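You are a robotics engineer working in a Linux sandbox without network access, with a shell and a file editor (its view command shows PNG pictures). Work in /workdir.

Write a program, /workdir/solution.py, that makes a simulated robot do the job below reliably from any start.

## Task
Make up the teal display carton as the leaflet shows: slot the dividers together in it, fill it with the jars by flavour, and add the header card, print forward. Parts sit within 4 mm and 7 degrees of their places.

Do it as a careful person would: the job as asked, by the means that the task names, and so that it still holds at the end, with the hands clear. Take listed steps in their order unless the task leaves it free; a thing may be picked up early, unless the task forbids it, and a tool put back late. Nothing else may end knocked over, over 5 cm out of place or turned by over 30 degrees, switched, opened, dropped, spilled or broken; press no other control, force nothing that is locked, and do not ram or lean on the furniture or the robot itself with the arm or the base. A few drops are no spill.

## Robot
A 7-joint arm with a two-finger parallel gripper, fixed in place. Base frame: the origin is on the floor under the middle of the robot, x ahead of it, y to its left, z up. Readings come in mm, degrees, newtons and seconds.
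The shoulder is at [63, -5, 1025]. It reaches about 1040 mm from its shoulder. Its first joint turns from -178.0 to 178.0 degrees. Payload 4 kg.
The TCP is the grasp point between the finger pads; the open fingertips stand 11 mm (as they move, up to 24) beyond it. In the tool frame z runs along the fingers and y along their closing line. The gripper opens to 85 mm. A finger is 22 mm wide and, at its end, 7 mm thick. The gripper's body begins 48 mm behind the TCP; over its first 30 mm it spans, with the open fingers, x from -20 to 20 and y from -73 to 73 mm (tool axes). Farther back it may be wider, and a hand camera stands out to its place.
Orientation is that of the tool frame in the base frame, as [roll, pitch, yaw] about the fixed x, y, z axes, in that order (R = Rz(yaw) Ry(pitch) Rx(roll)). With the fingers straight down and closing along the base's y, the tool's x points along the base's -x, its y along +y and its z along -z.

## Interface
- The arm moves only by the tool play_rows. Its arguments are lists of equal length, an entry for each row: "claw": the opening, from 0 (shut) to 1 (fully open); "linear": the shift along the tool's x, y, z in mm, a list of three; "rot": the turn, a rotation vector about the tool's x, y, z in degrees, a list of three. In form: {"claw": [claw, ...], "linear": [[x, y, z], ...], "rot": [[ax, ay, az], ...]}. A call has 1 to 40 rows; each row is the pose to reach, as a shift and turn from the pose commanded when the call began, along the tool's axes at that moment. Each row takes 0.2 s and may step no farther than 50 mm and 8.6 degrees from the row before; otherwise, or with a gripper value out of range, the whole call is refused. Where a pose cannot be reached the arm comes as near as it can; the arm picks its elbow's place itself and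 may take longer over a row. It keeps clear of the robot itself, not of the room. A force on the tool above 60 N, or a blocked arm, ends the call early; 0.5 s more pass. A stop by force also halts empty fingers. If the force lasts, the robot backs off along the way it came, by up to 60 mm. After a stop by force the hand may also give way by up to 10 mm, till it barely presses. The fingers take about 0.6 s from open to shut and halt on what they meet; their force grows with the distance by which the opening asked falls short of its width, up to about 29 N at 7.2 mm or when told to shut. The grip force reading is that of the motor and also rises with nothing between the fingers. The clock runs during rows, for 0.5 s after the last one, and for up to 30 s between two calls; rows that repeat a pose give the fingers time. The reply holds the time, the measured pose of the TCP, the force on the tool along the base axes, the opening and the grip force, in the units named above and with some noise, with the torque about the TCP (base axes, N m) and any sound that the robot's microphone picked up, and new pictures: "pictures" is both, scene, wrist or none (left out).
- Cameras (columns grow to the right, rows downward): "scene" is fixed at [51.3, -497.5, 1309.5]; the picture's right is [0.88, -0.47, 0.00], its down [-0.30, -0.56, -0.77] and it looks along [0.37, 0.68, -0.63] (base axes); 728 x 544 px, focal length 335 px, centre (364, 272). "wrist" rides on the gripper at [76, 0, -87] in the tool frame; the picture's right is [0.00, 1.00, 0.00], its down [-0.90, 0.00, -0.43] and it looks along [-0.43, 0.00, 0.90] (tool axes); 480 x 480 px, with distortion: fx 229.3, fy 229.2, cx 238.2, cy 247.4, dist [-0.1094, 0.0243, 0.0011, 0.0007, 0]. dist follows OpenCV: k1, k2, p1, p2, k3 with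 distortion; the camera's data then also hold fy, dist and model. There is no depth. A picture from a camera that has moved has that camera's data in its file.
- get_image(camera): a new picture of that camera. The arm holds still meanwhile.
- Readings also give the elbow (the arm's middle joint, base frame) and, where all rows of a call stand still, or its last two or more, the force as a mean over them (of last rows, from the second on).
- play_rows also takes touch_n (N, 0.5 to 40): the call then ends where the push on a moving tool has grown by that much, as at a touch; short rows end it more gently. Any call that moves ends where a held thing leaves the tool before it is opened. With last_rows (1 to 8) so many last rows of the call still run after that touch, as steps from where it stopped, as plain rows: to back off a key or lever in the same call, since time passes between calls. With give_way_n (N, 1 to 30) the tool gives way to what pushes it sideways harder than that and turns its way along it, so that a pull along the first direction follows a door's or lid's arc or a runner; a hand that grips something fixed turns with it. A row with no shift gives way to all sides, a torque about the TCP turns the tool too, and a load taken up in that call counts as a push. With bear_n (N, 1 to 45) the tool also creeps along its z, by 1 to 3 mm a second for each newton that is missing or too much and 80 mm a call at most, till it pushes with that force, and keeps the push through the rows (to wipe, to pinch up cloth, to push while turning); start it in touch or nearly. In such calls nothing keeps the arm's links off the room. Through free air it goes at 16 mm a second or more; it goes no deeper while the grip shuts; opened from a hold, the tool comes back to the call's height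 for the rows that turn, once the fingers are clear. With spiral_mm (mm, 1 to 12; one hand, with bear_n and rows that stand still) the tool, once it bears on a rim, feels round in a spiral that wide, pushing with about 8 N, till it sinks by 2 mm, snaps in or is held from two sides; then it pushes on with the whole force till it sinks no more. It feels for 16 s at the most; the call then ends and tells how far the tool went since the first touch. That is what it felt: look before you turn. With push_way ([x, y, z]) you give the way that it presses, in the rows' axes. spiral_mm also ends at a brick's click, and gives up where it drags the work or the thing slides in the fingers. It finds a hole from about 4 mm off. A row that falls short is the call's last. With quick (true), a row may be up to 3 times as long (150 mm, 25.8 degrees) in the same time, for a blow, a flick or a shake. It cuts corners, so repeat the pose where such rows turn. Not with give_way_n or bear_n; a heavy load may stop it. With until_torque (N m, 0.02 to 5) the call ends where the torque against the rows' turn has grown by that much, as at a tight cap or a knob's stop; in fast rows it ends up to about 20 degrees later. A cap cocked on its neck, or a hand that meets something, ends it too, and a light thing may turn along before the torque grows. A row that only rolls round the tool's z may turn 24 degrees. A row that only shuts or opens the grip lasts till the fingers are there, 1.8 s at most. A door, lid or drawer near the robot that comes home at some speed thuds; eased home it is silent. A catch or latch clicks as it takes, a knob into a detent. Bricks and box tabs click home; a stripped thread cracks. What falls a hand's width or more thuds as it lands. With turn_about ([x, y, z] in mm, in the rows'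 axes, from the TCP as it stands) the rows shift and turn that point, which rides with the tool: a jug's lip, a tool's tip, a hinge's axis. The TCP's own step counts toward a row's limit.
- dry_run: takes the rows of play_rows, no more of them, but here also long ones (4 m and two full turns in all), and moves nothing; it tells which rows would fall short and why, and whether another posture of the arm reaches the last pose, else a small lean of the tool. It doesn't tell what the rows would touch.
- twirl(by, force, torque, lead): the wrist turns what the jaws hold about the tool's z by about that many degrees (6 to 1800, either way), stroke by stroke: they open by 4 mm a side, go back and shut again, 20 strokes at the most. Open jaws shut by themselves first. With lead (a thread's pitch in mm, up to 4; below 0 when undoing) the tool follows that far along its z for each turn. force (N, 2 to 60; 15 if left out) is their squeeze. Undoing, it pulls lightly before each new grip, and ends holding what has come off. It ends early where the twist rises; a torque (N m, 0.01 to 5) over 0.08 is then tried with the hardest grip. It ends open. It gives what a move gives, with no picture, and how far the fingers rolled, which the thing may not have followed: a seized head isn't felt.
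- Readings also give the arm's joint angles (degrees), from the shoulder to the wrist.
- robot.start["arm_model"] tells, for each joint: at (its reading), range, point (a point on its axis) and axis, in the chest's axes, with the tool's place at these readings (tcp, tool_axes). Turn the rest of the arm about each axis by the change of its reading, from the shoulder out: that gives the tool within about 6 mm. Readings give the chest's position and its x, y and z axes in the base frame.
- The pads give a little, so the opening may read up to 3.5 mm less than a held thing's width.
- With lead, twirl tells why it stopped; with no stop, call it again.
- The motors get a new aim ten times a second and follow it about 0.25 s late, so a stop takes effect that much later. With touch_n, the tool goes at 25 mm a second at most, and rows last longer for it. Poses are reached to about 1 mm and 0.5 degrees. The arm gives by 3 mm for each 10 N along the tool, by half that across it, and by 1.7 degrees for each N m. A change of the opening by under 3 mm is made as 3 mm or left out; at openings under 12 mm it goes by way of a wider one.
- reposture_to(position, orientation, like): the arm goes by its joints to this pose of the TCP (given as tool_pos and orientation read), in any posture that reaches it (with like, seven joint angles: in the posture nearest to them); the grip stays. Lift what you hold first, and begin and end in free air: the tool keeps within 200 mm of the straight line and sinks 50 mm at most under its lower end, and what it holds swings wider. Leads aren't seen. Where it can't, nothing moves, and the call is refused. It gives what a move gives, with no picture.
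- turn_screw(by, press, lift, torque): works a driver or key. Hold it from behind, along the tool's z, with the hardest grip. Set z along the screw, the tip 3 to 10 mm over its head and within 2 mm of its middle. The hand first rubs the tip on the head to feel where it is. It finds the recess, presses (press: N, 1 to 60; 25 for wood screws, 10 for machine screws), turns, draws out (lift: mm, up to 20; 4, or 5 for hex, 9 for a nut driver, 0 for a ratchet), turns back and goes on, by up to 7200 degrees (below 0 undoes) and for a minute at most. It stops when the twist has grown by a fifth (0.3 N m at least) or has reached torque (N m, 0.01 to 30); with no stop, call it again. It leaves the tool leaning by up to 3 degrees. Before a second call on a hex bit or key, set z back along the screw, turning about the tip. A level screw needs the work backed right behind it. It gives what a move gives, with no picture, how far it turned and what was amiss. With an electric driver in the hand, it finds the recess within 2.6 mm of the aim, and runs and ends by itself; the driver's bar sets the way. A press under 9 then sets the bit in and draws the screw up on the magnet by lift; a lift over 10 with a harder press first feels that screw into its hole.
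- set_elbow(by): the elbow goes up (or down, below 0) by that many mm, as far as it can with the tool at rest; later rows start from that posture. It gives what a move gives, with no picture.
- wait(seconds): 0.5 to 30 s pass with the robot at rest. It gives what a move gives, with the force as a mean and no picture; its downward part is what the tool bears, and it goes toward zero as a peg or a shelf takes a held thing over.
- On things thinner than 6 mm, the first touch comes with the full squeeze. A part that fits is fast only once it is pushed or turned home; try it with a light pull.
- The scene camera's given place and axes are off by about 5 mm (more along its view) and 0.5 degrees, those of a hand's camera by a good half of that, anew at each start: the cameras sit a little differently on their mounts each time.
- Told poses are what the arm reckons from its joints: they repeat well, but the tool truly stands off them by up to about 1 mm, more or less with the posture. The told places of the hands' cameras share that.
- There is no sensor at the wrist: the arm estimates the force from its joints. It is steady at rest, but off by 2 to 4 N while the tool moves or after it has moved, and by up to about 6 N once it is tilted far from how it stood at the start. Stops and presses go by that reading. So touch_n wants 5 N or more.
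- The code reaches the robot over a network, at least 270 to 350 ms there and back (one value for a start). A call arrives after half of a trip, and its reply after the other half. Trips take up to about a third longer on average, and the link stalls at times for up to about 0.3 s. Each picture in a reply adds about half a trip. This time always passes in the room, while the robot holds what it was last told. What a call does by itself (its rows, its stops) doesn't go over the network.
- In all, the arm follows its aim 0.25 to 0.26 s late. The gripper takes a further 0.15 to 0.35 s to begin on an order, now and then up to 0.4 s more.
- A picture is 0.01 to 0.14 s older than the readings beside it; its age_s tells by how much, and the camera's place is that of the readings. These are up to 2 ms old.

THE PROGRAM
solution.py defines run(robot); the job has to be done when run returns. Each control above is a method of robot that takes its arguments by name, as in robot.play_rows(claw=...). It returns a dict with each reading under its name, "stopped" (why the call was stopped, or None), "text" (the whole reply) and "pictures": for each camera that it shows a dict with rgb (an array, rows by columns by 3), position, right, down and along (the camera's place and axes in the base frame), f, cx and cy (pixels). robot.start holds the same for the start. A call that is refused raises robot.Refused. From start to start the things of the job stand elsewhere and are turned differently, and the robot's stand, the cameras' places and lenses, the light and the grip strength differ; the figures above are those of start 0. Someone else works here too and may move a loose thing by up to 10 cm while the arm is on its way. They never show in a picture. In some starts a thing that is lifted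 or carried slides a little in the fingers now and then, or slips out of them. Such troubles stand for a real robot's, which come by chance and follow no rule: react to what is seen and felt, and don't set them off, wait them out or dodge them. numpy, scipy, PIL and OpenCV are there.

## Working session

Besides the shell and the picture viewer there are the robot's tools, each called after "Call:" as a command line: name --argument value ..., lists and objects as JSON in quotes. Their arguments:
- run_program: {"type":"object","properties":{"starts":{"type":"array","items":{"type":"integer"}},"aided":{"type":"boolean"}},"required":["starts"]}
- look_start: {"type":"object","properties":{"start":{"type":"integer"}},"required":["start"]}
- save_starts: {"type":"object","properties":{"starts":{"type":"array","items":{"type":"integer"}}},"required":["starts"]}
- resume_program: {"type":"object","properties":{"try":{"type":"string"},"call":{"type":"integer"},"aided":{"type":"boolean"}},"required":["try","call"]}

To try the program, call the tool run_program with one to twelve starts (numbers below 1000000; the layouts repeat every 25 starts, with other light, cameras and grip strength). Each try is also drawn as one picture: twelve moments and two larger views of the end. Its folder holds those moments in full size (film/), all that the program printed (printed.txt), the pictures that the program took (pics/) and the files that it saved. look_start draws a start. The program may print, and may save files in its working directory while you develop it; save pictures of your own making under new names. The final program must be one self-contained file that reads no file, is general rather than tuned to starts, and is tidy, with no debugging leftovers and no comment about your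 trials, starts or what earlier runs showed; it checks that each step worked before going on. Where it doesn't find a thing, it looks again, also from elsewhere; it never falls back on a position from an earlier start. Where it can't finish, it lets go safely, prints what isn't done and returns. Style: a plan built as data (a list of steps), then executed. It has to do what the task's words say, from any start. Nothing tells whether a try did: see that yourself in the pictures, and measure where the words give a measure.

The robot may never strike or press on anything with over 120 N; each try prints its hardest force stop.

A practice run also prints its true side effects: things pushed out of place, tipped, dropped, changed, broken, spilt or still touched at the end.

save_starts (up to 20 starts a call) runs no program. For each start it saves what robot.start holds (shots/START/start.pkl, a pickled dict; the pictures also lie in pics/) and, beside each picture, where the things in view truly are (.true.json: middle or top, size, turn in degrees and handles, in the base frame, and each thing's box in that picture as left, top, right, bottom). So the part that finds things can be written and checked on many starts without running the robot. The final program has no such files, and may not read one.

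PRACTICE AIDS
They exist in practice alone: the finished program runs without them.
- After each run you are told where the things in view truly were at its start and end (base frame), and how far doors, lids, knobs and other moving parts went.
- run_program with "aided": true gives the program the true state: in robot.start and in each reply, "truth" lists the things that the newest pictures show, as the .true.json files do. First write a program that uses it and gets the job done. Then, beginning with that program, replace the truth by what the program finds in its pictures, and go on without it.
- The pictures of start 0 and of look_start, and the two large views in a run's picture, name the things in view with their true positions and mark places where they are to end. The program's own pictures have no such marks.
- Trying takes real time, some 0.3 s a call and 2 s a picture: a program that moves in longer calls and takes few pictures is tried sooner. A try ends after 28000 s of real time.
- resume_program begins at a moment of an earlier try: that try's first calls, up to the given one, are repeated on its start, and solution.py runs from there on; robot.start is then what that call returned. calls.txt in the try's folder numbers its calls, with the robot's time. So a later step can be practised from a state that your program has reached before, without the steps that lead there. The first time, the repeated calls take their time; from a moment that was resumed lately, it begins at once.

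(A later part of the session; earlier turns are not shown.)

```bash
cd /workdir && cat dev/cl.py dev/rel.sh; ls runs/042_start207; cat runs/042_start207/printed.txt | head -30; grep -v miss runs/042_start207/log.txt | sed -n '/front brown/,/left white/p' | cut -c1-200
```

```text
import sys,re
# condensed log: cl.py run pattern nlines [kinds]
L=open(f'/workdir/runs/{sys.argv[1]}/log.txt').read().splitlines(); kinds=sys.argv[4].split(',') if len(sys.argv)>4 else ['brown','white','header','carton']
i=next(k for k,l in enumerate(L) if re.search(sys.argv[2],l)); out=[]
for l in L[i:]:
    s=l.strip()
    if s.startswith('TRUE'):
        k=[k for k in kinds if k in s]
        if k and out:
            v=[round(float(x)) for x in re.findall(r'-?\d[\d.]*',s)]
            if v[2] not in (771,769,821) or v[4:]>[3]: out[-1]+=f' |{k[0][0]} '+' '.join(map(str,v))
    elif s.startswith('#'):
        m=re.match(r'(#\d+) (\w+) (\d+) (\w*) ?t\d+ \[(.*?)\] F \[(.*?)\] op ([\d.]+) q \[.*?\] ?(.*)',s)
        if m: out.append(f"{m[1]} {m[3]}{m[4]} "+' '.join(f'{float(x):.0f}' for x in m[5].split())+' F '+' '.join(f'{float(x):.0f}' for x in m[6].split())+f' o{float(m[7]):.1f} '+m[8].replace('stopped in row ','stop')[:22].split(': the force')[0])
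    elif not s.startswith(('miss','fit_carton','note_jars','sight_carton')): out.append(s[:110].replace('PRINT Could not ','!'))
print('\n'.join(out[:int(sys.argv[3])]))
for d in /workdir/runs/$1; do echo == $(basename $d); python3 /workdir/dev/rel.py $(basename $d) ${2:-60} "${3:-INJECT}" | grep -v "^HELD along -\?[012] across -\?[012] z -\?[01] .*short [a-z]* -\?[01]\.[0-9]*\( | grasp.*\)\?$" | grep -v '^!' | sed 's/ | grasp [a-z]* card [0-9.]*/ G/g; s/ across / /; s/ z / /; s/ yaw / y/; s/ tilt / t/; s/HELD along/H/; s/slot_in short [a-z]*/short/; s/\(\.[0-9]\)[0-9] /\1 /g' | grep -v "^H -\?[012] -\?[012] -\?[01] y-\?0 t0 | squared -\?0"; done
calls.txt
film
film.png
log.txt
pics
printed.txt
replies.pkl
solution.py
Could not slot in the front brown divider: the brown card did not go in
Could not slot in the front brown divider: the brown card did not go in
Could not slot in the left white divider: the white card is out of reach
Could not slot in the left white divider: the white card is out of reach
Could not slot in the left white divider: the white card is out of reach
Could not slot in the left white divider: the white card is out of reach
Could not slot in the left white divider: the white card is out of reach
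Could not slot in the left white divider: the white card is out of reach
Could not slot in the left white divider: the white card is out of reach
Could not slot in the left white divider: the white card is out of reach
Could not slot in the left white divider: the white card is out of reach
Not done: slot in the left white divider; set the header aside to make room for the hand; slot in the right white divider; put the orange jar in the back row; put the lemon jar in the back row; put the guava jar in the back row; put the orange jar in the middle row; put the lemon jar in the middle row; put the guava jar in the middle row; put the orange jar in the front row; put the lemon jar in the front row; put the guava jar in the front row; check the jars; bring the header's slot within reach; add the header card, print forward; put the carton back; check the display
===== slot in the front brown divider
  #32 play_ 11 P t149 [572 204.7 877.4] F [-1.5 0.2 -0.2] op 14.80 q [56 38 26 100 27 34 -88]  
sight_block <700.5 151.4 739.4|-90.8 -0.0 0.0> moved <-0.1 -0.1 0.0|-0.1 -0.0 0.0> [0.81 1 1 1] [-0.17 -0.01 0.13 0.13] [0.06 -0.14 -0.2 1.58]
  #33 play_ 23 P t155 [659.5 152.3 831.8] F [0.5 -0.8 -0.6] op 14.80 q [-2 59 -38 62 34 70 55]  
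sight_block <700.4 151.4 739.4|-90.7 -0.0 0.0> moved <0.0 -0.1 0.0|0.1 -0.0 0.0> [0.86 1 1 1] [-0.13 -0.01 0.08 0.24] [0.29 -0.1 -0.42 1.51]
  #34 play_ 13 T t159 [658.8 151.8 791] F [0.7 0.5 2.2] op 14.80 q [-2 61 -37 64 35 65 54]  
  #35 play_ 2  t160 [658.8 152 791.3] F [0.6 1.2 1] op 2.80 q [-1 61 -36 64 36 65 54]  
      TRUE brown divider strip (659.0, 152.0, 771.0) -91.00 1
grasp brown card 2.80
  #36 play_ 5  t162 [659.2 151.8 824] F [0.8 0.6 -0.5] op 2.80 q [-2 59 -39 62 35 69 55]  
      TRUE brown divider strip (659.0, 152.0, 804.0) -91.00 0
  #37 play_ 23 P t168 [721.6 -36.7 870.9] F [0.5 -0.8 2.2] op 2.80 q [-10 59 -20 44 17 79 -5]  
      TRUE brown divider strip (722.0, -37.0, 851.0) 180.00 0
HELD brown <721.7 -36.7 850.0|179.5 -0.2 0.1>
fit_carton [-1.17 0.83 0 0.27] [104] [119]
fit_carton [1.04 0.88 0 0.34] [72] [114]
fit_carton [-4.65 0.77 0 0.31] [76] [122]
fit_carton [-1.17 -6.19 0 0.29] [104] [119]
fit_carton [-1.18 7.82 0 0.27] [103] [118]
fit_carton [-1.16 0.82 0 0.27] [104] [119]
sight_carton <722.2 -69.9 739.4|179.6 -0.0 0.0> moved <-1.2 0.8 0.0|0.3 -0.0 0.0> 0.87
  #38 play_ 23 T t174 [722.8 -32.6 838.8] F [-0.1 -1.1 3.5] op 2.80 q [-9 61 -19 46 17 75 -5] stopped in row 23: the force on the tool changed by as much as was ask 
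      TRUE brown divider strip (723.0, -33.0, 819.0) 179.00 0
squared -0.51
  #39 play_ 3 P t175 [722.7 -32.9 848] F [1.2 1.1 0.5] op 2.80 q [-9 61 -19 46 17 76 -5]  
      TRUE brown divider strip (723.0, -33.0, 828.0) 180.00 0
fit_card 0.03 -0.05 [30] [30]
fit_carton [0.06 0.29 0 -0.03] [85] [110]
fit_carton [2.12 0.33 0 -0.06] [49] [106]
fit_carton [-4.01 0.33 0 -0.05] [57] [117]
fit_carton [0.07 -6.73 0 -0.02] [90] [113]
fit_carton [0.06 7.28 0 -0.03] [88] [110]
fit_carton [0.06 0.28 0 -0.03] [83] [110]
sight_carton <722.1 -70.2 739.4|179.6 -0.0 0.0> moved <0.1 0.3 0.0|-0.0 -0.0 0.0> 0.80
  #40 play_ 40 T t184 [720.8 -49.8 836.5] F [0.3 1.3 0.9] op 2.80 q [-10 65 -19 38 18 83 4]  
      TRUE display carton (723.0, -70.0, 767.0) 180.00 0
      TRUE brown divider strip (722.0, -95.0, 769.0) 179.00 0
      TRUE brown divider strip (719.0, -50.0, 816.0) -173.00 4
  #41 play_ 40 T t193 [727.1 -47.9 836.2] F [-0.4 -0.5 0.2] op 2.80 q [-9 66 -19 35 18 84 5]  
      TRUE display carton (728.0, -70.0, 767.0) 178.00 0
      TRUE brown divider strip (727.0, -95.0, 769.0) 178.00 0
      TRUE brown divider strip (726.0, -48.0, 816.0) -173.00 4
  #42 play_ 9 TP t196 [730 -37.9 838.2] F [1.3 -0.8 0.9] op 2.80 q [-8 67 -18 33 16 86 -2]  
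      TRUE display carton (731.0, -69.0, 767.0) 178.00 0
      TRUE brown divider strip (729.0, -94.0, 769.0) 178.00 0
      TRUE brown divider strip (728.0, -38.0, 818.0) 180.00 4
fed -1.30
fit_carton [-5.3 -0.9 0 -1.72] [108] [111]
fit_carton [-2.87 -1.18 0 -1.81] [64] [113]
fit_carton [1.69 -0.9 0 -1.72] [109] [112]
fit_carton [-1.89 -2.33 -0 1.77] [11] [111]
fit_carton [-5.3 6.1 0 -1.72] [108] [113]
fit_carton [0.03 -1.03 0 -1.69] [66] [107]
sight_carton <730.9 -69.4 739.4|177.8 -0.0 0.0> moved <-5.3 -0.9 0.0|-1.7 -0.0 0.0> 0.97
along 4.83
slot_in short brown 49.40
  #43 play_ 4 P t198 [730.1 -37.8 853.2] F [0.4 -0.2 -0.1] op 2.80 q [-7 66 -18 32 16 88 -2]  
      TRUE brown divider strip (729.0, -38.0, 833.0) 180.00 4
fit_carton [-0.26 0.05 0 -0.01] [112] [117]
fit_carton [0.22 2.59 -4.17 -0.03] [70] [113]
wedged 0.96 0.62 6.83
  #44 play_ 6  t200 [730 -37.9 905.1] F [0.5 0.1 0.3] op 2.80 q [-6 65 -18 24 16 96 -1]  
      TRUE brown divider strip (729.0, -38.0, 885.0) 180.00 4
PRINT Could not slot in the front brown divider: the brown card did not go in
  #45 play_ 17 P t204 [679.5 -117.1 915.9] F [0.9 1.2 1.5] op 2.80 q [-15 51 -11 52 8 78 -40]  
      TRUE brown divider strip (680.0, -117.0, 896.0) 133.00 0
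HELD brown <679.8 -116.9 850.5|133.0 -0.0 -0.3>
  #46 play_ 40 T t213 [679.2 -117.1 839.8] F [0.9 0.4 1.3] op 2.80 q [-16 55 -11 58 9 68 -41]  
      TRUE brown divider strip (679.0, -117.0, 820.0) 133.00 1
  #47 play_ 24 T t216 [680.3 -116.9 839] F [-0.4 -0.7 3.9] op 2.80 q [-15 55 -10 58 9 68 -42] stopped in row 9: the force on the tool changed by as much as was aske 
      TRUE brown divider strip (730.0, -94.0, 769.0) 178.00 0
      TRUE brown divider strip (680.0, -117.0, 819.0) 132.00 0
squared -44.80
  #48 play_ 3 P t217 [679.3 -116.8 848] F [0.8 -1.4 0.4] op 2.80 q [-15 55 -11 57 9 70 -41]  
      TRUE brown divider strip (679.0, -117.0, 828.0) 133.00 1
fit_card 0.01 0.03 [24] [30]
  #49 play_ 40 T t221 [680 -116.6 839.1] F [-0.3 -0.7 2.3] op 2.80 q [-15 55 -10 58 9 68 -41] stopped in row 14: the force on the tool changed by as much as was ask 
      TRUE display carton (732.0, -69.0, 767.0) 178.00 0
      TRUE brown divider strip (731.0, -94.0, 769.0) 178.00 0
      TRUE brown divider strip (680.0, -117.0, 819.0) 133.00 0
squared 0.10
  #50 play_ 3 P t223 [678.8 -116.9 848] F [0.8 0.5 0.7] op 2.80 q [-15 55 -10 57 9 69 -41]  
      TRUE brown divider strip (679.0, -117.0, 828.0) 133.00 0
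fit_card 0.24 0.02 [29] [30]
  #51 play_ 15 P t227 [731 -36.8 870.8] F [-0.5 0 1.8] op 2.80 q [-8 61 -17 40 15 81 -5]  
      TRUE brown divider strip (731.0, -37.0, 851.0) 178.00 0
HELD brown <731.0 -37.0 850.1|178.0 -0.0 -0.1>
  #52 play_ 10 P t230 [685.8 -34.8 892.1] F [0.2 0.2 1.1] op 2.80 q [-11 53 -19 55 16 75 -7]  
      TRUE brown divider strip (686.0, -35.0, 872.0) 178.00 0
fit_card -0.12 0.04 [30] [30]
end 0.50
  #53 play_ 10 P t233 [732.2 -37 870.7] F [0.4 0.1 0.5] op 2.80 q [-8 62 -18 39 16 81 -5]  
      TRUE brown divider strip (732.0, -37.0, 851.0) 178.00 0
HELD brown <731.7 -37.1 850.0|178.0 -0.0 -0.1>
fit_carton [-0.76 0.33 0 0.13] [107] [119]
fit_carton [1.42 0.35 0 0.1] [75] [115]
fit_carton [-3.07 0.33 0 0.09] [78] [121]
fit_carton [-0.76 -6.68 0 0.15] [107] [120]
fit_carton [-0.76 7.32 0 0.13] [107] [119]
fit_carton [-0.76 0.33 0 0.13] [107] [119]
sight_carton <731.7 -69.7 739.4|178.0 -0.0 0.0> moved <-0.8 0.3 0.0|0.1 -0.0 0.0> 0.90
  #54 play_ 24 T t238 [733.5 -32.5 838.4] F [-1.2 0.7 12] op 2.80 q [-8 63 -17 42 16 77 -6]  
      TRUE brown divider strip (734.0, -33.0, 818.0) 178.00 0
squared -0.70
  #55 play_ 3 P t240 [732.4 -32.5 839.2] F [0.2 -0.7 1.6] op 2.80 q [-8 63 -17 42 16 77 -6]  
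      TRUE brown divider strip (732.0, -33.0, 819.0) 178.00 0
fit_card -0.16 -0.07 [30] [30]
fit_carton [0.1 0.27 0 -0.08] [79] [111]
fit_carton [2.06 0.3 0 -0.09] [43] [105]
fit_carton [-1.71 0.31 0 -0.11] [52] [117]
fit_carton [0.11 -6.72 0 -0.08] [78] [112]
fit_carton [0.09 7.28 0 -0.09] [78] [109]
fit_carton [0.09 0.27 0 -0.08] [79] [111]
sight_carton <731.6 -70.0 739.4|177.9 -0.0 0.0> moved <0.1 0.3 0.0|-0.1 -0.0 0.0> 0.72
  #56 play_ 40 T t249 [731.7 -47.1 836.8] F [0 -1.3 0.5] op 2.80 q [-8 67 -17 32 16 86 4]  
      TRUE display carton (733.0, -69.0, 767.0) 178.00 0
      TRUE brown divider strip (732.0, -94.0, 769.0) 177.00 0
      TRUE brown divider strip (730.0, -47.0, 817.0) -175.00 4
  #57 play_ 40 T t258 [737.8 -48.3 836.5] F [-0.1 0.6 1.4] op 2.80 q [-7 69 -17 29 16 88 4]  
      TRUE display carton (738.0, -69.0, 767.0) 177.00 0
      TRUE brown divider strip (737.0, -94.0, 769.0) 176.00 0
      TRUE brown divider strip (736.0, -49.0, 816.0) -175.00 4
  #58 play_ 9 TP t261 [743.8 -37.7 837.3] F [-0.2 -0.3 0.5] op 2.80 q [-6 70 -16 26 15 89 -3]  
      TRUE display carton (744.0, -69.0, 767.0) 175.00 0
      TRUE brown divider strip (742.0, -94.0, 769.0) 175.00 0
      TRUE brown divider strip (742.0, -38.0, 817.0) 178.00 4
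fed 0.00
fit_carton [-6.26 -0.63 0 -2.51] [84] [110]
fit_carton [-2.68 -1.08 0 -2.52] [47] [114]
fit_carton [0.71 -0.62 0 -2.51] [84] [111]
fit_carton [-5.68 -7.55 0 -2.2] [66] [110]
fit_carton [-6.18 6.39 0 -2.51] [81] [112]
fit_carton [-0.01 -0.81 0 -2.43] [46] [105]
sight_carton <743.8 -69.8 739.4|175.4 -0.0 0.0> moved <-6.3 -0.6 0.0|-2.5 -0.0 0.0> 0.76
along 6.09
slot_in short brown 48.90
  #59 play_ 4 P t263 [744.1 -38 852.3] F [0.4 0.3 -0.1] op 2.80 q [-6 70 -16 24 15 91 -2]  
      TRUE brown divider strip (743.0, -38.0, 832.0) 178.00 4
fit_carton [0.22 -0.42 0 0.04] [109] [117]
fit_carton [0.65 1.99 -4.2 -0.05] [66] [112]
wedged 0.93 0.59 6.80
  #60 play_ 6  t265 [735.7 -37.1 905.3] F [1.5 0.3 0.3] op 2.80 q [-6 67 -16 21 14 97 -2]  
      TRUE brown divider strip (734.0, -37.0, 885.0) 178.00 4
PRINT Could not slot in the front brown divider: the brown card did not go in
  #61 play_ 17 P t269 [690.9 -115.7 915.6] F [0 0.5 1] op 2.80 q [-14 53 -10 47 8 80 -42]  
      TRUE brown divider strip (691.0, -116.0, 895.0) 131.00 0
HELD brown <690.5 -115.2 850.6|130.6 0.2 0.0>
  #62 play_ 40 T t278 [691.2 -115.4 840.8] F [-0.1 0.4 2.3] op 2.80 q [-14 57 -9 54 8 70 -43]  
      TRUE brown divider strip (691.0, -116.0, 821.0) 131.00 0
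  #63 play_ 24 T t281 [691.9 -116.1 838.9] F [0.4 0.1 4.2] op 2.80 q [-15 57 -10 55 8 70 -44] stopped in row 9: the force on the tool changed by as much as was aske 
      TRUE brown divider strip (743.0, -94.0, 769.0) 175.00 0
      TRUE brown divider strip (692.0, -116.0, 819.0) 130.00 0
squared -44.50
  #64 play_ 3 P t282 [690.3 -115.4 847.7] F [0.4 -0.8 1.2] op 2.80 q [-15 56 -10 54 8 70 -43]  
      TRUE brown divider strip (690.0, -116.0, 828.0) 130.00 0
fit_card 0.46 0.00 [26] [30]
  #65 play_ 40 T t286 [691.4 -115.4 838.7] F [0.5 0.1 3.3] op 2.80 q [-14 56 -10 55 8 70 -44] stopped in row 15: the force on the tool changed by as much as was ask 
      TRUE brown divider strip (691.0, -116.0, 819.0) 130.00 0
squared -0.20
  #66 play_ 3 P t288 [690.7 -115.1 847.8] F [0.1 -0.6 0.9] op 2.80 q [-14 56 -10 53 8 72 -43]  
      TRUE brown divider strip (690.0, -115.0, 828.0) 130.00 1
fit_card -0.01 0.04 [30] [30]
  #67 play_ 15 P t292 [746.9 -37 869.9] F [0.5 -1.3 1.8] op 2.80 q [-7 65 -15 31 14 86 -6]  
      TRUE brown divider strip (747.0, -37.0, 850.0) 175.00 1
HELD brown <746.3 -37.5 849.6|175.1 0.2 0.3>
  #68 play_ 10 P t295 [701.6 -33.5 892.1] F [-0.6 -0.4 1.1] op 2.80 q [-10 55 -18 49 15 78 -9]  
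      TRUE brown divider strip (702.0, -34.0, 872.0) 175.00 0
fit_card -0.18 -0.01 [30] [30]
end -0.00
  #69 play_ 10 P t298 [746.5 -37.2 870] F [0.6 -0.3 0.8] op 2.80 q [-7 65 -16 31 15 86 -6]  
      TRUE brown divider strip (746.0, -37.0, 850.0) 175.00 0
HELD brown <745.9 -37.4 849.7|175.1 0.2 0.0>
fit_carton [-0.23 -0.25 0 0.07] [106] [118]
fit_carton [1.89 -0.22 0 0.08] [81] [114]
fit_carton [-3.83 -0.25 0 0.05] [83] [122]
fit_carton [-0.27 -7.24 0 0.06] [106] [119]
fit_carton [-0.26 6.75 0 0.07] [105] [117]
fit_carton [-0.23 -0.25 0 0.07] [106] [118]
sight_carton <744.1 -69.6 739.4|175.4 -0.0 0.0> moved <-0.2 -0.2 0.0|0.1 -0.0 0.0> 0.90
  #70 play_ 24 T t304 [748.1 -32.2 838.1] F [-3 1.1 12.8] op 2.80 q [-7 66 -16 35 15 80 -7]  
      TRUE display carton (745.0, -69.0, 767.0) 175.00 0
      TRUE brown divider strip (744.0, -94.0, 769.0) 175.00 0
      TRUE brown divider strip (748.0, -32.0, 818.0) 176.00 0
squared -0.60
  #71 play_ 3 P t305 [747.3 -32 838.9] F [-0.1 -0.3 2.2] op 2.80 q [-7 66 -16 35 15 81 -7]  
      TRUE brown divider strip (747.0, -32.0, 819.0) 176.00 0
fit_card -0.22 -0.05 [30] [30]
fit_carton [-0.83 -0.2 0 -0.04] [102] [111]
fit_carton [1.13 -0.16 0 0.01] [69] [105]
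fit_carton [-3.58 -0.15 0 -0] [77] [117]
fit_carton [-0.87 -7.2 0 -0.02] [102] [112]
fit_carton [-0.81 6.82 0 -0.05] [96] [109]
fit_carton [-0.82 -0.2 0 -0.04] [102] [111]
sight_carton <744.9 -69.5 739.4|175.4 -0.0 0.0> moved <-0.8 -0.2 0.0|-0.0 -0.0 0.0> 0.92
  #72 play_ 40 T t314 [745 -48.7 835.4] F [0.4 0.9 0.9] op 2.80 q [-7 71 -16 23 15 91 3]  
      TRUE brown divider strip (743.0, -49.0, 816.0) -177.00 4
  #73 play_ 40 T t323 [751.7 -48.9 835.9] F [0.3 0.7 1] op 2.80 q [-6 74 -16 17 15 94 4]  
      TRUE display carton (749.0, -69.0, 767.0) 175.00 0
      TRUE brown divider strip (748.0, -94.0, 769.0) 175.00 0
      TRUE brown divider strip (750.0, -49.0, 816.0) -177.00 4
  #74 play_ 9 TP t326 [758.3 -38.6 837.3] F [1 0.2 1.3] op 2.80 q [-4 76 -15 11 14 98 -3]  
      TRUE display carton (752.0, -69.0, 767.0) 174.00 0
      TRUE brown divider strip (750.0, -94.0, 769.0) 174.00 0
      TRUE brown divider strip (757.0, -39.0, 817.0) 175.00 4
fed 0.50
fit_carton [-0.97 -0.99 0 -1.03] [89] [107]
fit_carton [2.22 -1.15 0 -0.99] [73] [111]
fit_carton [-0.26 -0.87 0 -1] [76] [112]
fit_carton [-0.78 0.35 0 -1.04] [30] [108]
fit_carton [-0.95 6 0 -1.01] [91] [109]
fit_carton [-0.88 -0.97 0 -0.99] [89] [107]
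sight_carton <751.9 -69.0 739.4|174.4 -0.0 0.0> moved <-0.9 -1.0 0.0|-1.0 -0.0 0.0> 0.83
along 0.00
  #75 play_ 40 T t335 [759.4 -37.2 835.6] F [0.4 0.1 0.6] op 2.80 q [-5 74 -15 16 14 93 -5]  
      TRUE display carton (754.0, -69.0, 767.0) 174.00 0
      TRUE brown divider strip (752.0, -93.0, 769.0) 174.00 0
      TRUE brown divider strip (758.0, -37.0, 816.0) 174.00 3
  #76 play_ 40 T t344 [759 -36.7 835.4] F [0.3 -0.1 1.4] op 2.80 q [-5 73 -15 19 14 92 -5]  
      TRUE brown divider strip (752.0, -94.0, 769.0) 174.00 0
  #77 play_ 40 T t353 [759.4 -36.8 834.3] F [-0.5 -0.2 1.7] op 2.80 q [-6 72 -15 22 14 89 -6]  
      TRUE display carton (755.0, -69.0, 767.0) 174.00 0
      TRUE brown divider strip (753.0, -94.0, 769.0) 174.00 0
      TRUE brown divider strip (759.0, -37.0, 814.0) 174.00 2
  #78 play_ 40 T t362 [759.5 -36.2 833.1] F [-0.2 -0.3 1.5] op 2.80 q [-6 71 -15 23 14 88 -6]  
      TRUE brown divider strip (759.0, -36.0, 813.0) 174.00 2
  #79 play_ 22 T t367 [756.7 -36.9 828.4] F [0.8 -0.1 1.3] op 2.80 q [-6 68 -15 31 14 82 -7]  
      TRUE brown divider strip (757.0, -37.0, 809.0) 174.00 0
fed 0.50
  #80 play_ 12 T t370 [755.9 -36.4 788.8] F [-0.8 0.3 7.5] op 2.80 q [-7 70 -14 34 14 77 -7]  
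      TRUE display carton (753.0, -69.0, 767.0) 174.00 0
      TRUE brown divider strip (751.0, -94.0, 769.0) 174.00 0
      TRUE brown divider strip (756.0, -37.0, 769.0) 174.00 0
slot_in short brown 0.70
  #81 play_ 2  t372 [755.8 -36.5 788.8] F [1.3 0.3 1.8] op 14.80 q [-7 70 -14 34 14 77 -7]  
  #82 play_ 11 P t375 [755.7 -36.7 874.6] F [-0.7 0 1.1] op 14.80 q [-6 67 -14 26 13 88 -6]  
fit_card 0.16 -0.21 [62] [62]
===== bring the header within reach
block_draw 14 -14
  #83 play_ 11 P t379 [611.4 203.2 879.4] F [-0.6 0.4 0.8] op 14.80 q [51 41 25 94 25 35 -83]  
sight_block <700.2 151.5 739.4|-90.9 -0.0 0.0> moved <-0.1 -0.2 0.0|-0.2 -0.0 0.0> [1 1 0.97] [0.01 0.07 0.15] [-0.16 -0.2 1.63]
  #84 play_ 23 P t385 [699.6 151.3 832.4] F [-0.4 -0.9 2.4] op 14.80 q [1 64 -36 49 33 76 61]  
sight_block <700.2 151.5 739.4|-90.8 -0.0 0.0> moved <0.0 -0.1 0.0|0.1 -0.0 0.0> [1 1 0.98] [0.07 0.02 0.12] [-0.04 -0.29 1.58]
  #85 play_ 13 T t389 [699.5 151.4 791.8] F [0.9 -0.9 1.7] op 14.80 q [1 66 -35 51 34 72 60]  
  #86 play_ 2  t390 [699.6 151.3 792] F [1.5 -0.9 1.6] op 2.80 q [1 66 -35 51 34 71 60]  
      TRUE white divider strip (700.0, 151.0, 771.0) -91.00 0
      TRUE white divider strip (741.0, 151.0, 771.0) -91.00 0
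grasp white card 2.80
  #87 play_ 13 T t394 [686.1 152.7 792.3] F [2.2 -0.1 1.9] op 3.20 q [1 64 -33 56 31 68 46]  
      TRUE white divider strip (686.0, 152.0, 771.0) -104.00 0
      TRUE white divider strip (726.0, 143.0, 771.0) -103.00 0
      TRUE header card (762.0, 136.0, 821.0) -103.00 3
  #88 play_ 2  t395 [686 152.7 792.3] F [1.9 0.3 1.4] op 14.80 q [1 64 -33 56 31 68 46]  
      TRUE header card (762.0, 135.0, 821.0) -103.00 4
  #89 play_ 5  t397 [686.5 152.9 842.7] F [-0.3 -0.3 0.3] op 14.80 q [2 60 -33 53 30 74 47]  
===== slot in the left white divider
```

```bash
cd /workdir && python3 dev/cl.py 042_start620 "grasp brown" 75
```

```text
grasp brown card 2.90
#18 5 755 99 824 F -0 1 -2 o2.9  |b 756 101 803 -155 0
#19 21P 634 -172 873 F 0 -1 1 o3.2  |b 636 -171 851 -151 0
HELD brown <635.3 -171.8 850.7|-150.6 -0.0 0.2>
#20 25T 632 -168 841 F -1 -1 4 o2.9 stop25 |c 623 -150 767 -150 0 |b 633 -167 819 -151 0
squared -0.20
#21 3P 632 -168 850 F -1 -0 0 o3.2  |b 633 -167 828 -151 0
fit_card 0.10 -0.17 [15] [32]
#22 40T 637 -183 840 F -3 -0 4 o3.2  |c 624 -150 767 -150 0 |b 637 -182 812 -143 5
#23 40T 642 -179 839 F -2 -1 4 o2.9  |c 628 -147 767 -150 0 |b 642 -178 811 -143 5
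#24 9TP 640 -168 840 F 1 -2 1 o2.9  |c 630 -136 767 -156 0 |b 641 -168 812 -150 5
fed 0.40
along -3.91
#25 40T 636 -159 840 F -1 0 5 o3.2  |c 627 -125 767 -159 0 |b 636 -159 812 -156 5
#26 40T 637 -160 838 F -1 0 4 o3.2  |c 628 -125 767 -159 0 |b 637 -159 811 -156 6
#27 40T 637 -160 838 F -1 1 4 o2.9  |b 637 -159 810 -156 6
#28 40T 636 -160 837 F -0 -0 3 o2.9  |b 637 -159 810 -155 6
#29 26T 636 -160 835 F 1 -0 7 o2.9  |b 636 -159 808 -156 8
fed 5.90
slot_in short brown 44.30
#30 4P 634 -162 846 F -1 -0 1 o2.9  |c 626 -126 767 -159 0 |b 635 -161 818 -156 8
wedged 0.34 0.58 5.96
#31 4T 634 -162 834 F -0 1 7 o2.9  |b 635 -161 807 -156 9
#32 2 634 -161 834 F 0 0 2 o14.7  |b 632 -162 795 -155 18
#33 11P 634 -162 921 F 0 -0 -1 o14.7 
#34 2 634 -162 920 F 0 -0 -1 o0.0 
#35 3 683 -139 877 F -1 -0 -0 o0.0 
#36 18T 685 -140 829 F 0 -1 2 o0.0 stop18 |b 632 -163 795 -155 19
#37 7 578 -185 878 F 1 0 0 o0.0  |b 630 -161 795 -155 18
#38 18T 580 -186 866 F 1 0 3 o0.0 stop8 |b 631 -162 795 -155 18
#39 7 682 -137 877 F -2 -0 1 o0.0 
#40 18T 684 -140 828 F 0 -0 1 o0.0 stop18 |b 631 -163 795 -155 19
proud 10.79 48.29
#41 6 684 -140 888 F 1 -0 -0 o0.0  |b 634 -177 772 -157 91
!slot in the back brown divider: the brown card stands askew in the carton
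#42 7 679 -139 1069 F -1 1 1 o0.0 
#43 0 450 -88 1090 F 0 -1 1 o0.0 
#44 9P 445 -138 1089 F 0 2 1 o0.0 
note_carton <626.5 -126.9 739.4|-159.5 -0.0 0.0> 0.78
#45 9P 461 84 1090 F 0 0 1 o0.0 
#46 10P 358 -115 1090 F -1 0 -0 o0.0 
note_block <794.4 25.7 739.4|-155.5 -0.0 0.0> 0 0.80 0.81 0.58
#47 11P 569 -85 877 F -0 0 1 o14.7 
#48 7P 597 -119 908 F -0 0 0 o14.7 
seek_card 0.31 <-3.9 24.9 10.1|1.1 -4.8 -3.1> <637.3 -150.9 774.4|-158.4 -4.8 -3.1>
!slot in the back brown divider: the brown card has fallen where it cannot be picked up
#49 6 598 -119 1069 F -0 1 2 o14.7 
#50 0 450 -86 1090 F 0 -1 0 o14.7 
#51 9P 469 -30 1089 F -2 -1 2 o0.0 
note_carton <625.0 -126.4 739.4|-159.4 -0.0 0.0> 0.68
#52 9P 428 177 1090 F 0 -2 1 o0.0 
#53 10P 377 -40 1089 F 0 1 1 o0.0 
note_block <793.0 25.6 739.4|-155.6 -0.0 0.0> 0 0.77 0.77
#54 15P 637 -43 855 F 1 0 2 o14.7 
#55 11P 607 -111 908 F -2 0 1 o14.7 
seek_card 0.35 <-9.8 25.2 23.1|1.5 -15.6 -4.5> <637.5 -150.8 786.5|-157.8 -15.6 -4.5>
!slot in the back brown divider: the brown card has fallen where it cannot be picked up
#56 6 607 -112 1070 F 0 -0 -1 o14.7 
#57 0 453 -80 1090 F 1 -0 1 o14.7 
#58 9P 446 -134 1089 F -0 0 2 o0.0 
note_carton <626.4 -126.4 739.4|-159.5 -0.0 0.0> 0.79
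#59 9P 463 77 1090 F -1 -1 0 o0.0 
#60 10P 357 -121 1090 F 1 1 -0 o0.0 
note_block <794.1 25.6 739.4|-155.4 -0.0 0.0> 0 0.78 0.78 0.52
#61 15P 611 -62 877 F -0 0 2 o14.7 
#62 9P 596 -120 908 F 0 0 2 o14.7 
seek_card 0.35 <2.9 25.5 29.3|2.0 -19.3 -4.4> <625.7 -156.1 792.2|-157.5 -19.3 -4.4>
!slot in the back brown divider: the brown card has fallen where it cannot be picked up
#63 6 596 -120 1070 F -1 -1 0 o14.7 
#64 0 450 -88 1090 F 1 -0 1 o14.7 
#65 9P 462 -78 1090 F -0 -0 2 o0.0 
note_carton <625.9 -125.9 739.4|-159.5 -0.0 0.0> 0.75
#66 9P 447 133 1089 F -1 -1 1 o0.0 
#67 10P 370 -78 1089 F -0 0 1 o0.0 
note_block <793.4 25.7 739.4|-155.3 -0.0 0.0> 0 0.78 0.78
```

```bash
cd /workdir && python3 dev/cl.py 042_start318 "grasp brown" 22; cat dev/rec.py
```

```text
grasp brown card 2.90
#18 5 745 49 824 F 1 1 -0 o2.9  |b 743 47 803 -148 0
#19 23P 714 6 902 F -0 -1 -1 o0.0 stop7: the held thing  |b 742 47 763 -141 90
!slot in the back brown divider: the brown card has slipped out of the fingers
#20 6 692 6 1069 F 0 -1 -1 o0.0 
#21 0 460 4 1090 F 0 -1 -0 o0.0 
#22 9P 460 -216 1089 F 0 2 -2 o0.0 
note_carton <636.2 -241.5 738.8|-147.2 -0.0 0.0> 0.96
#23 9P 514 13 1088 F -1 2 -2 o0.0 
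#24 11P 345 -175 1089 F -0 -2 -1 o0.0 
note_block <789.4 -23.2 738.8|-148.6 -0.0 0.0> 0 0.86 0.86 0.62
#25 15P 637 74 879 F -1 1 -1 o14.8 
#26 7P 670 45 909 F 0 -0 0 o14.8 
seek_card 0.16 <53.9 -64.8 16.6|0.5 0.7 1.6> <709.6 4.9 780.3|-148.2 0.7 1.6>
!slot in the back brown divider: the brown card has fallen where it cannot be picked up
#27 5 670 45 1069 F 1 -0 -0 o14.8 
#28 0 459 29 1090 F -0 -1 -1 o14.8 
#29 11P 500 -113 1089 F -2 1 0 o0.0 
note_carton <636.5 -239.2 738.8|-147.1 -0.0 0.0> 0.79
#30 9P 497 124 1089 F 0 2 -2 o0.0 
#31 11P 379 -99 1089 F 2 -2 -0 o0.0 
note_block <789.2 -21.1 738.8|-148.4 -0.0 0.0> 0 0.86 0.86
import pickle,cv2,numpy as np,sys,glob
def load(run):
    d=glob.glob(f'/workdir/runs/{run}*')[0] if not glob.glob(f'/workdir/runs/{run}') else f'/workdir/runs/{run}'
    f=open(d+'/replies.pkl','rb'); out=[]
    while True:
        try: out.append(pickle.load(f))
        except Exception: break
    return out
def dec(r):
    r=dict(r); r['pictures']={c:dict(p,rgb=cv2.imdecode(p['rgb'],1)) for c,p in r['pictures'].items()}; return r
if __name__=='__main__':
    # rec.py run cols scale n[@x0,y0,x1,y1] ...
    R=load(sys.argv[1]); cols=int(sys.argv[2]); sc=float(sys.argv[3]); T=[]
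    for a in sys.argv[4:]:
        if ':' in a: r,a=a.split(':'); R=load(r)
        n,*c=a.split('@'); im=list(dec(R[int(n)][2])['pictures'].values())[0]['rgb'][:,:,::-1]
        if c: x0,y0,x1,y1=map(int,c[0].split(',')); im=im[y0:y1,x0:x1]
        im=cv2.resize(im,None,fx=sc,fy=sc,interpolation=cv2.INTER_CUBIC if sc>1 else cv2.INTER_AREA); cv2.putText(im,n,(3,14),0,0.5,(255,0,255),1); T.append(im)
    h=max(t.shape[0] for t in T); w=max(t.shape[1] for t in T); M=np.zeros((h*-(-len(T)//cols),w*cols,3),np.uint8)
    for k,t in enumerate(T): M[k//cols*h:k//cols*h+t.shape[0],k%cols*w:k%cols*w+t.shape[1]]=t
    cv2.imwrite('/workdir/dev/m.png',M)
```

```bash
cd /workdir && for f in runs/*/log.txt; do grep -E "^slot_in short|^wedged|^proud" $f | grep -B1 -A1 "^wedged" | grep -v '^--' | tr '\n' ' ' | sed "s/slot_in short //g" | awk -v f=$(basename $(dirname $f)) 'NF{print f": "$0}' | cut -c1-260; done
```

```text
025_start0: brown 8.00 wedged 0.75 0.39 13.03 brown 29.20 wedged 0.30 0.71 14.32 brown 26.40 wedged 0.35 0.85 16.29 white 28.40 wedged 0.97 0.27 7.57 white -0.10 
025_start110: brown 28.10 wedged 0.21 0.91 14.14 white 24.20 wedged 0.49 0.76 13.22 header 0.00 white 28.20 wedged 0.97 0.65 7.25 white -0.10 
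025_start124: brown 48.90 wedged 0.93 0.92 0.37 brown 21.30 wedged 0.38 0.87 16.41 brown 48.80 wedged 0.92 0.59 7.00 brown 28.60 wedged 0.31 0.85 15.19 white -0.30 
027_start201: brown 49.60 wedged 1.00 0.71 2.91 brown -0.20 
027_start202: brown 48.90 wedged 0.99 0.55 7.01 brown 0.20 
029_start308: brown 49.80 wedged 0.87 0.64 3.40 brown 0.10 
033_start524: brown 49.20 wedged 0.84 0.53 6.56 brown 0.10 
036_start404: white 49.20 wedged 0.89 0.89 0.50 white 46.80 wedged 0.91 0.63 7.55 white 46.10 wedged 0.92 0.92 0.45 white 46.20 wedged 0.90 0.90 0.53 white 46.40 wedged 0.86 0.91 0.64 white 19.50 wedged 0.42 0.82 15.44 
036_start516: brown 49.00 wedged 0.99 0.56 6.91 brown 0.30 
036_start620: brown 48.80 wedged 0.95 0.99 -0.68 brown 0.20 
036_start627: brown 44.60 wedged 0.98 0.99 0.55 brown 0.20 
036_start630: brown 48.50 wedged 0.87 0.49 6.78 brown 0.20 
037_start18: brown 45.90 wedged 0.83 0.41 9.96 brown 31.20 wedged 0.98 1.00 0.65 
037_start202: white 40.60 wedged 0.97 0.70 6.91 
037_start318: brown 45.60 wedged 1.00 0.70 3.06 brown 44.90 wedged 0.57 0.94 9.77 brown -0.20 white 20.30 wedged 0.90 0.65 6.93 
037_start404: brown 48.80 wedged 0.89 0.89 0.20 brown -0.00 
037_start5: brown 46.00 wedged 0.90 0.32 13.33 
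037_start620: brown 6.60 wedged 0.71 0.42 9.34 brown -0.20 
039_start8: brown 46.80 wedged 0.91 0.40 9.93 brown 48.20 wedged 1.00 1.00 0.21 brown 49.20 wedged 0.92 0.92 0.13 brown 48.60 wedged 0.92 0.92 0.27 brown 48.80 wedged 0.92 0.92 0.17 brown 49.60 wedged 0.92 0.92 0.20 brown 48.50 wedged 0.92 0.92 0.27 
039_start9: brown 45.60 wedged 0.83 0.33 14.39 brown 52.40 wedged 0.94 0.59 6.93 brown 50.20 wedged 0.94 0.98 -0.40 brown 50.60 wedged 0.85 0.94 -0.50 brown 48.50 wedged 0.90 0.88 -0.38 brown 49.40 wedged 0.87 0.89 -0.42 brown 49.30 wedged 0.91 0.94 -0.37 brow
040_start3: brown 45.80 wedged 0.90 0.69 8.43 brown 0.60 
040_start8: brown 48.70 wedged 0.94 0.58 6.35 brown 0.70 
041_start13: brown 47.50 wedged 0.96 0.48 6.88 brown 0.70 
041_start21: brown 49.40 wedged 0.97 0.54 6.36 brown 0.80 
041_start6: brown 45.80 wedged 0.98 0.60 7.41 brown -0.00 brown 46.40 wedged 0.99 0.49 6.31 brown 0.90 
042_start207: brown 49.40 wedged 0.96 0.62 6.83 brown 48.90 wedged 0.93 0.59 6.80 brown 0.70 
042_start620: brown 44.30 wedged 0.34 0.58 5.96 proud 10.79 48.29 
```

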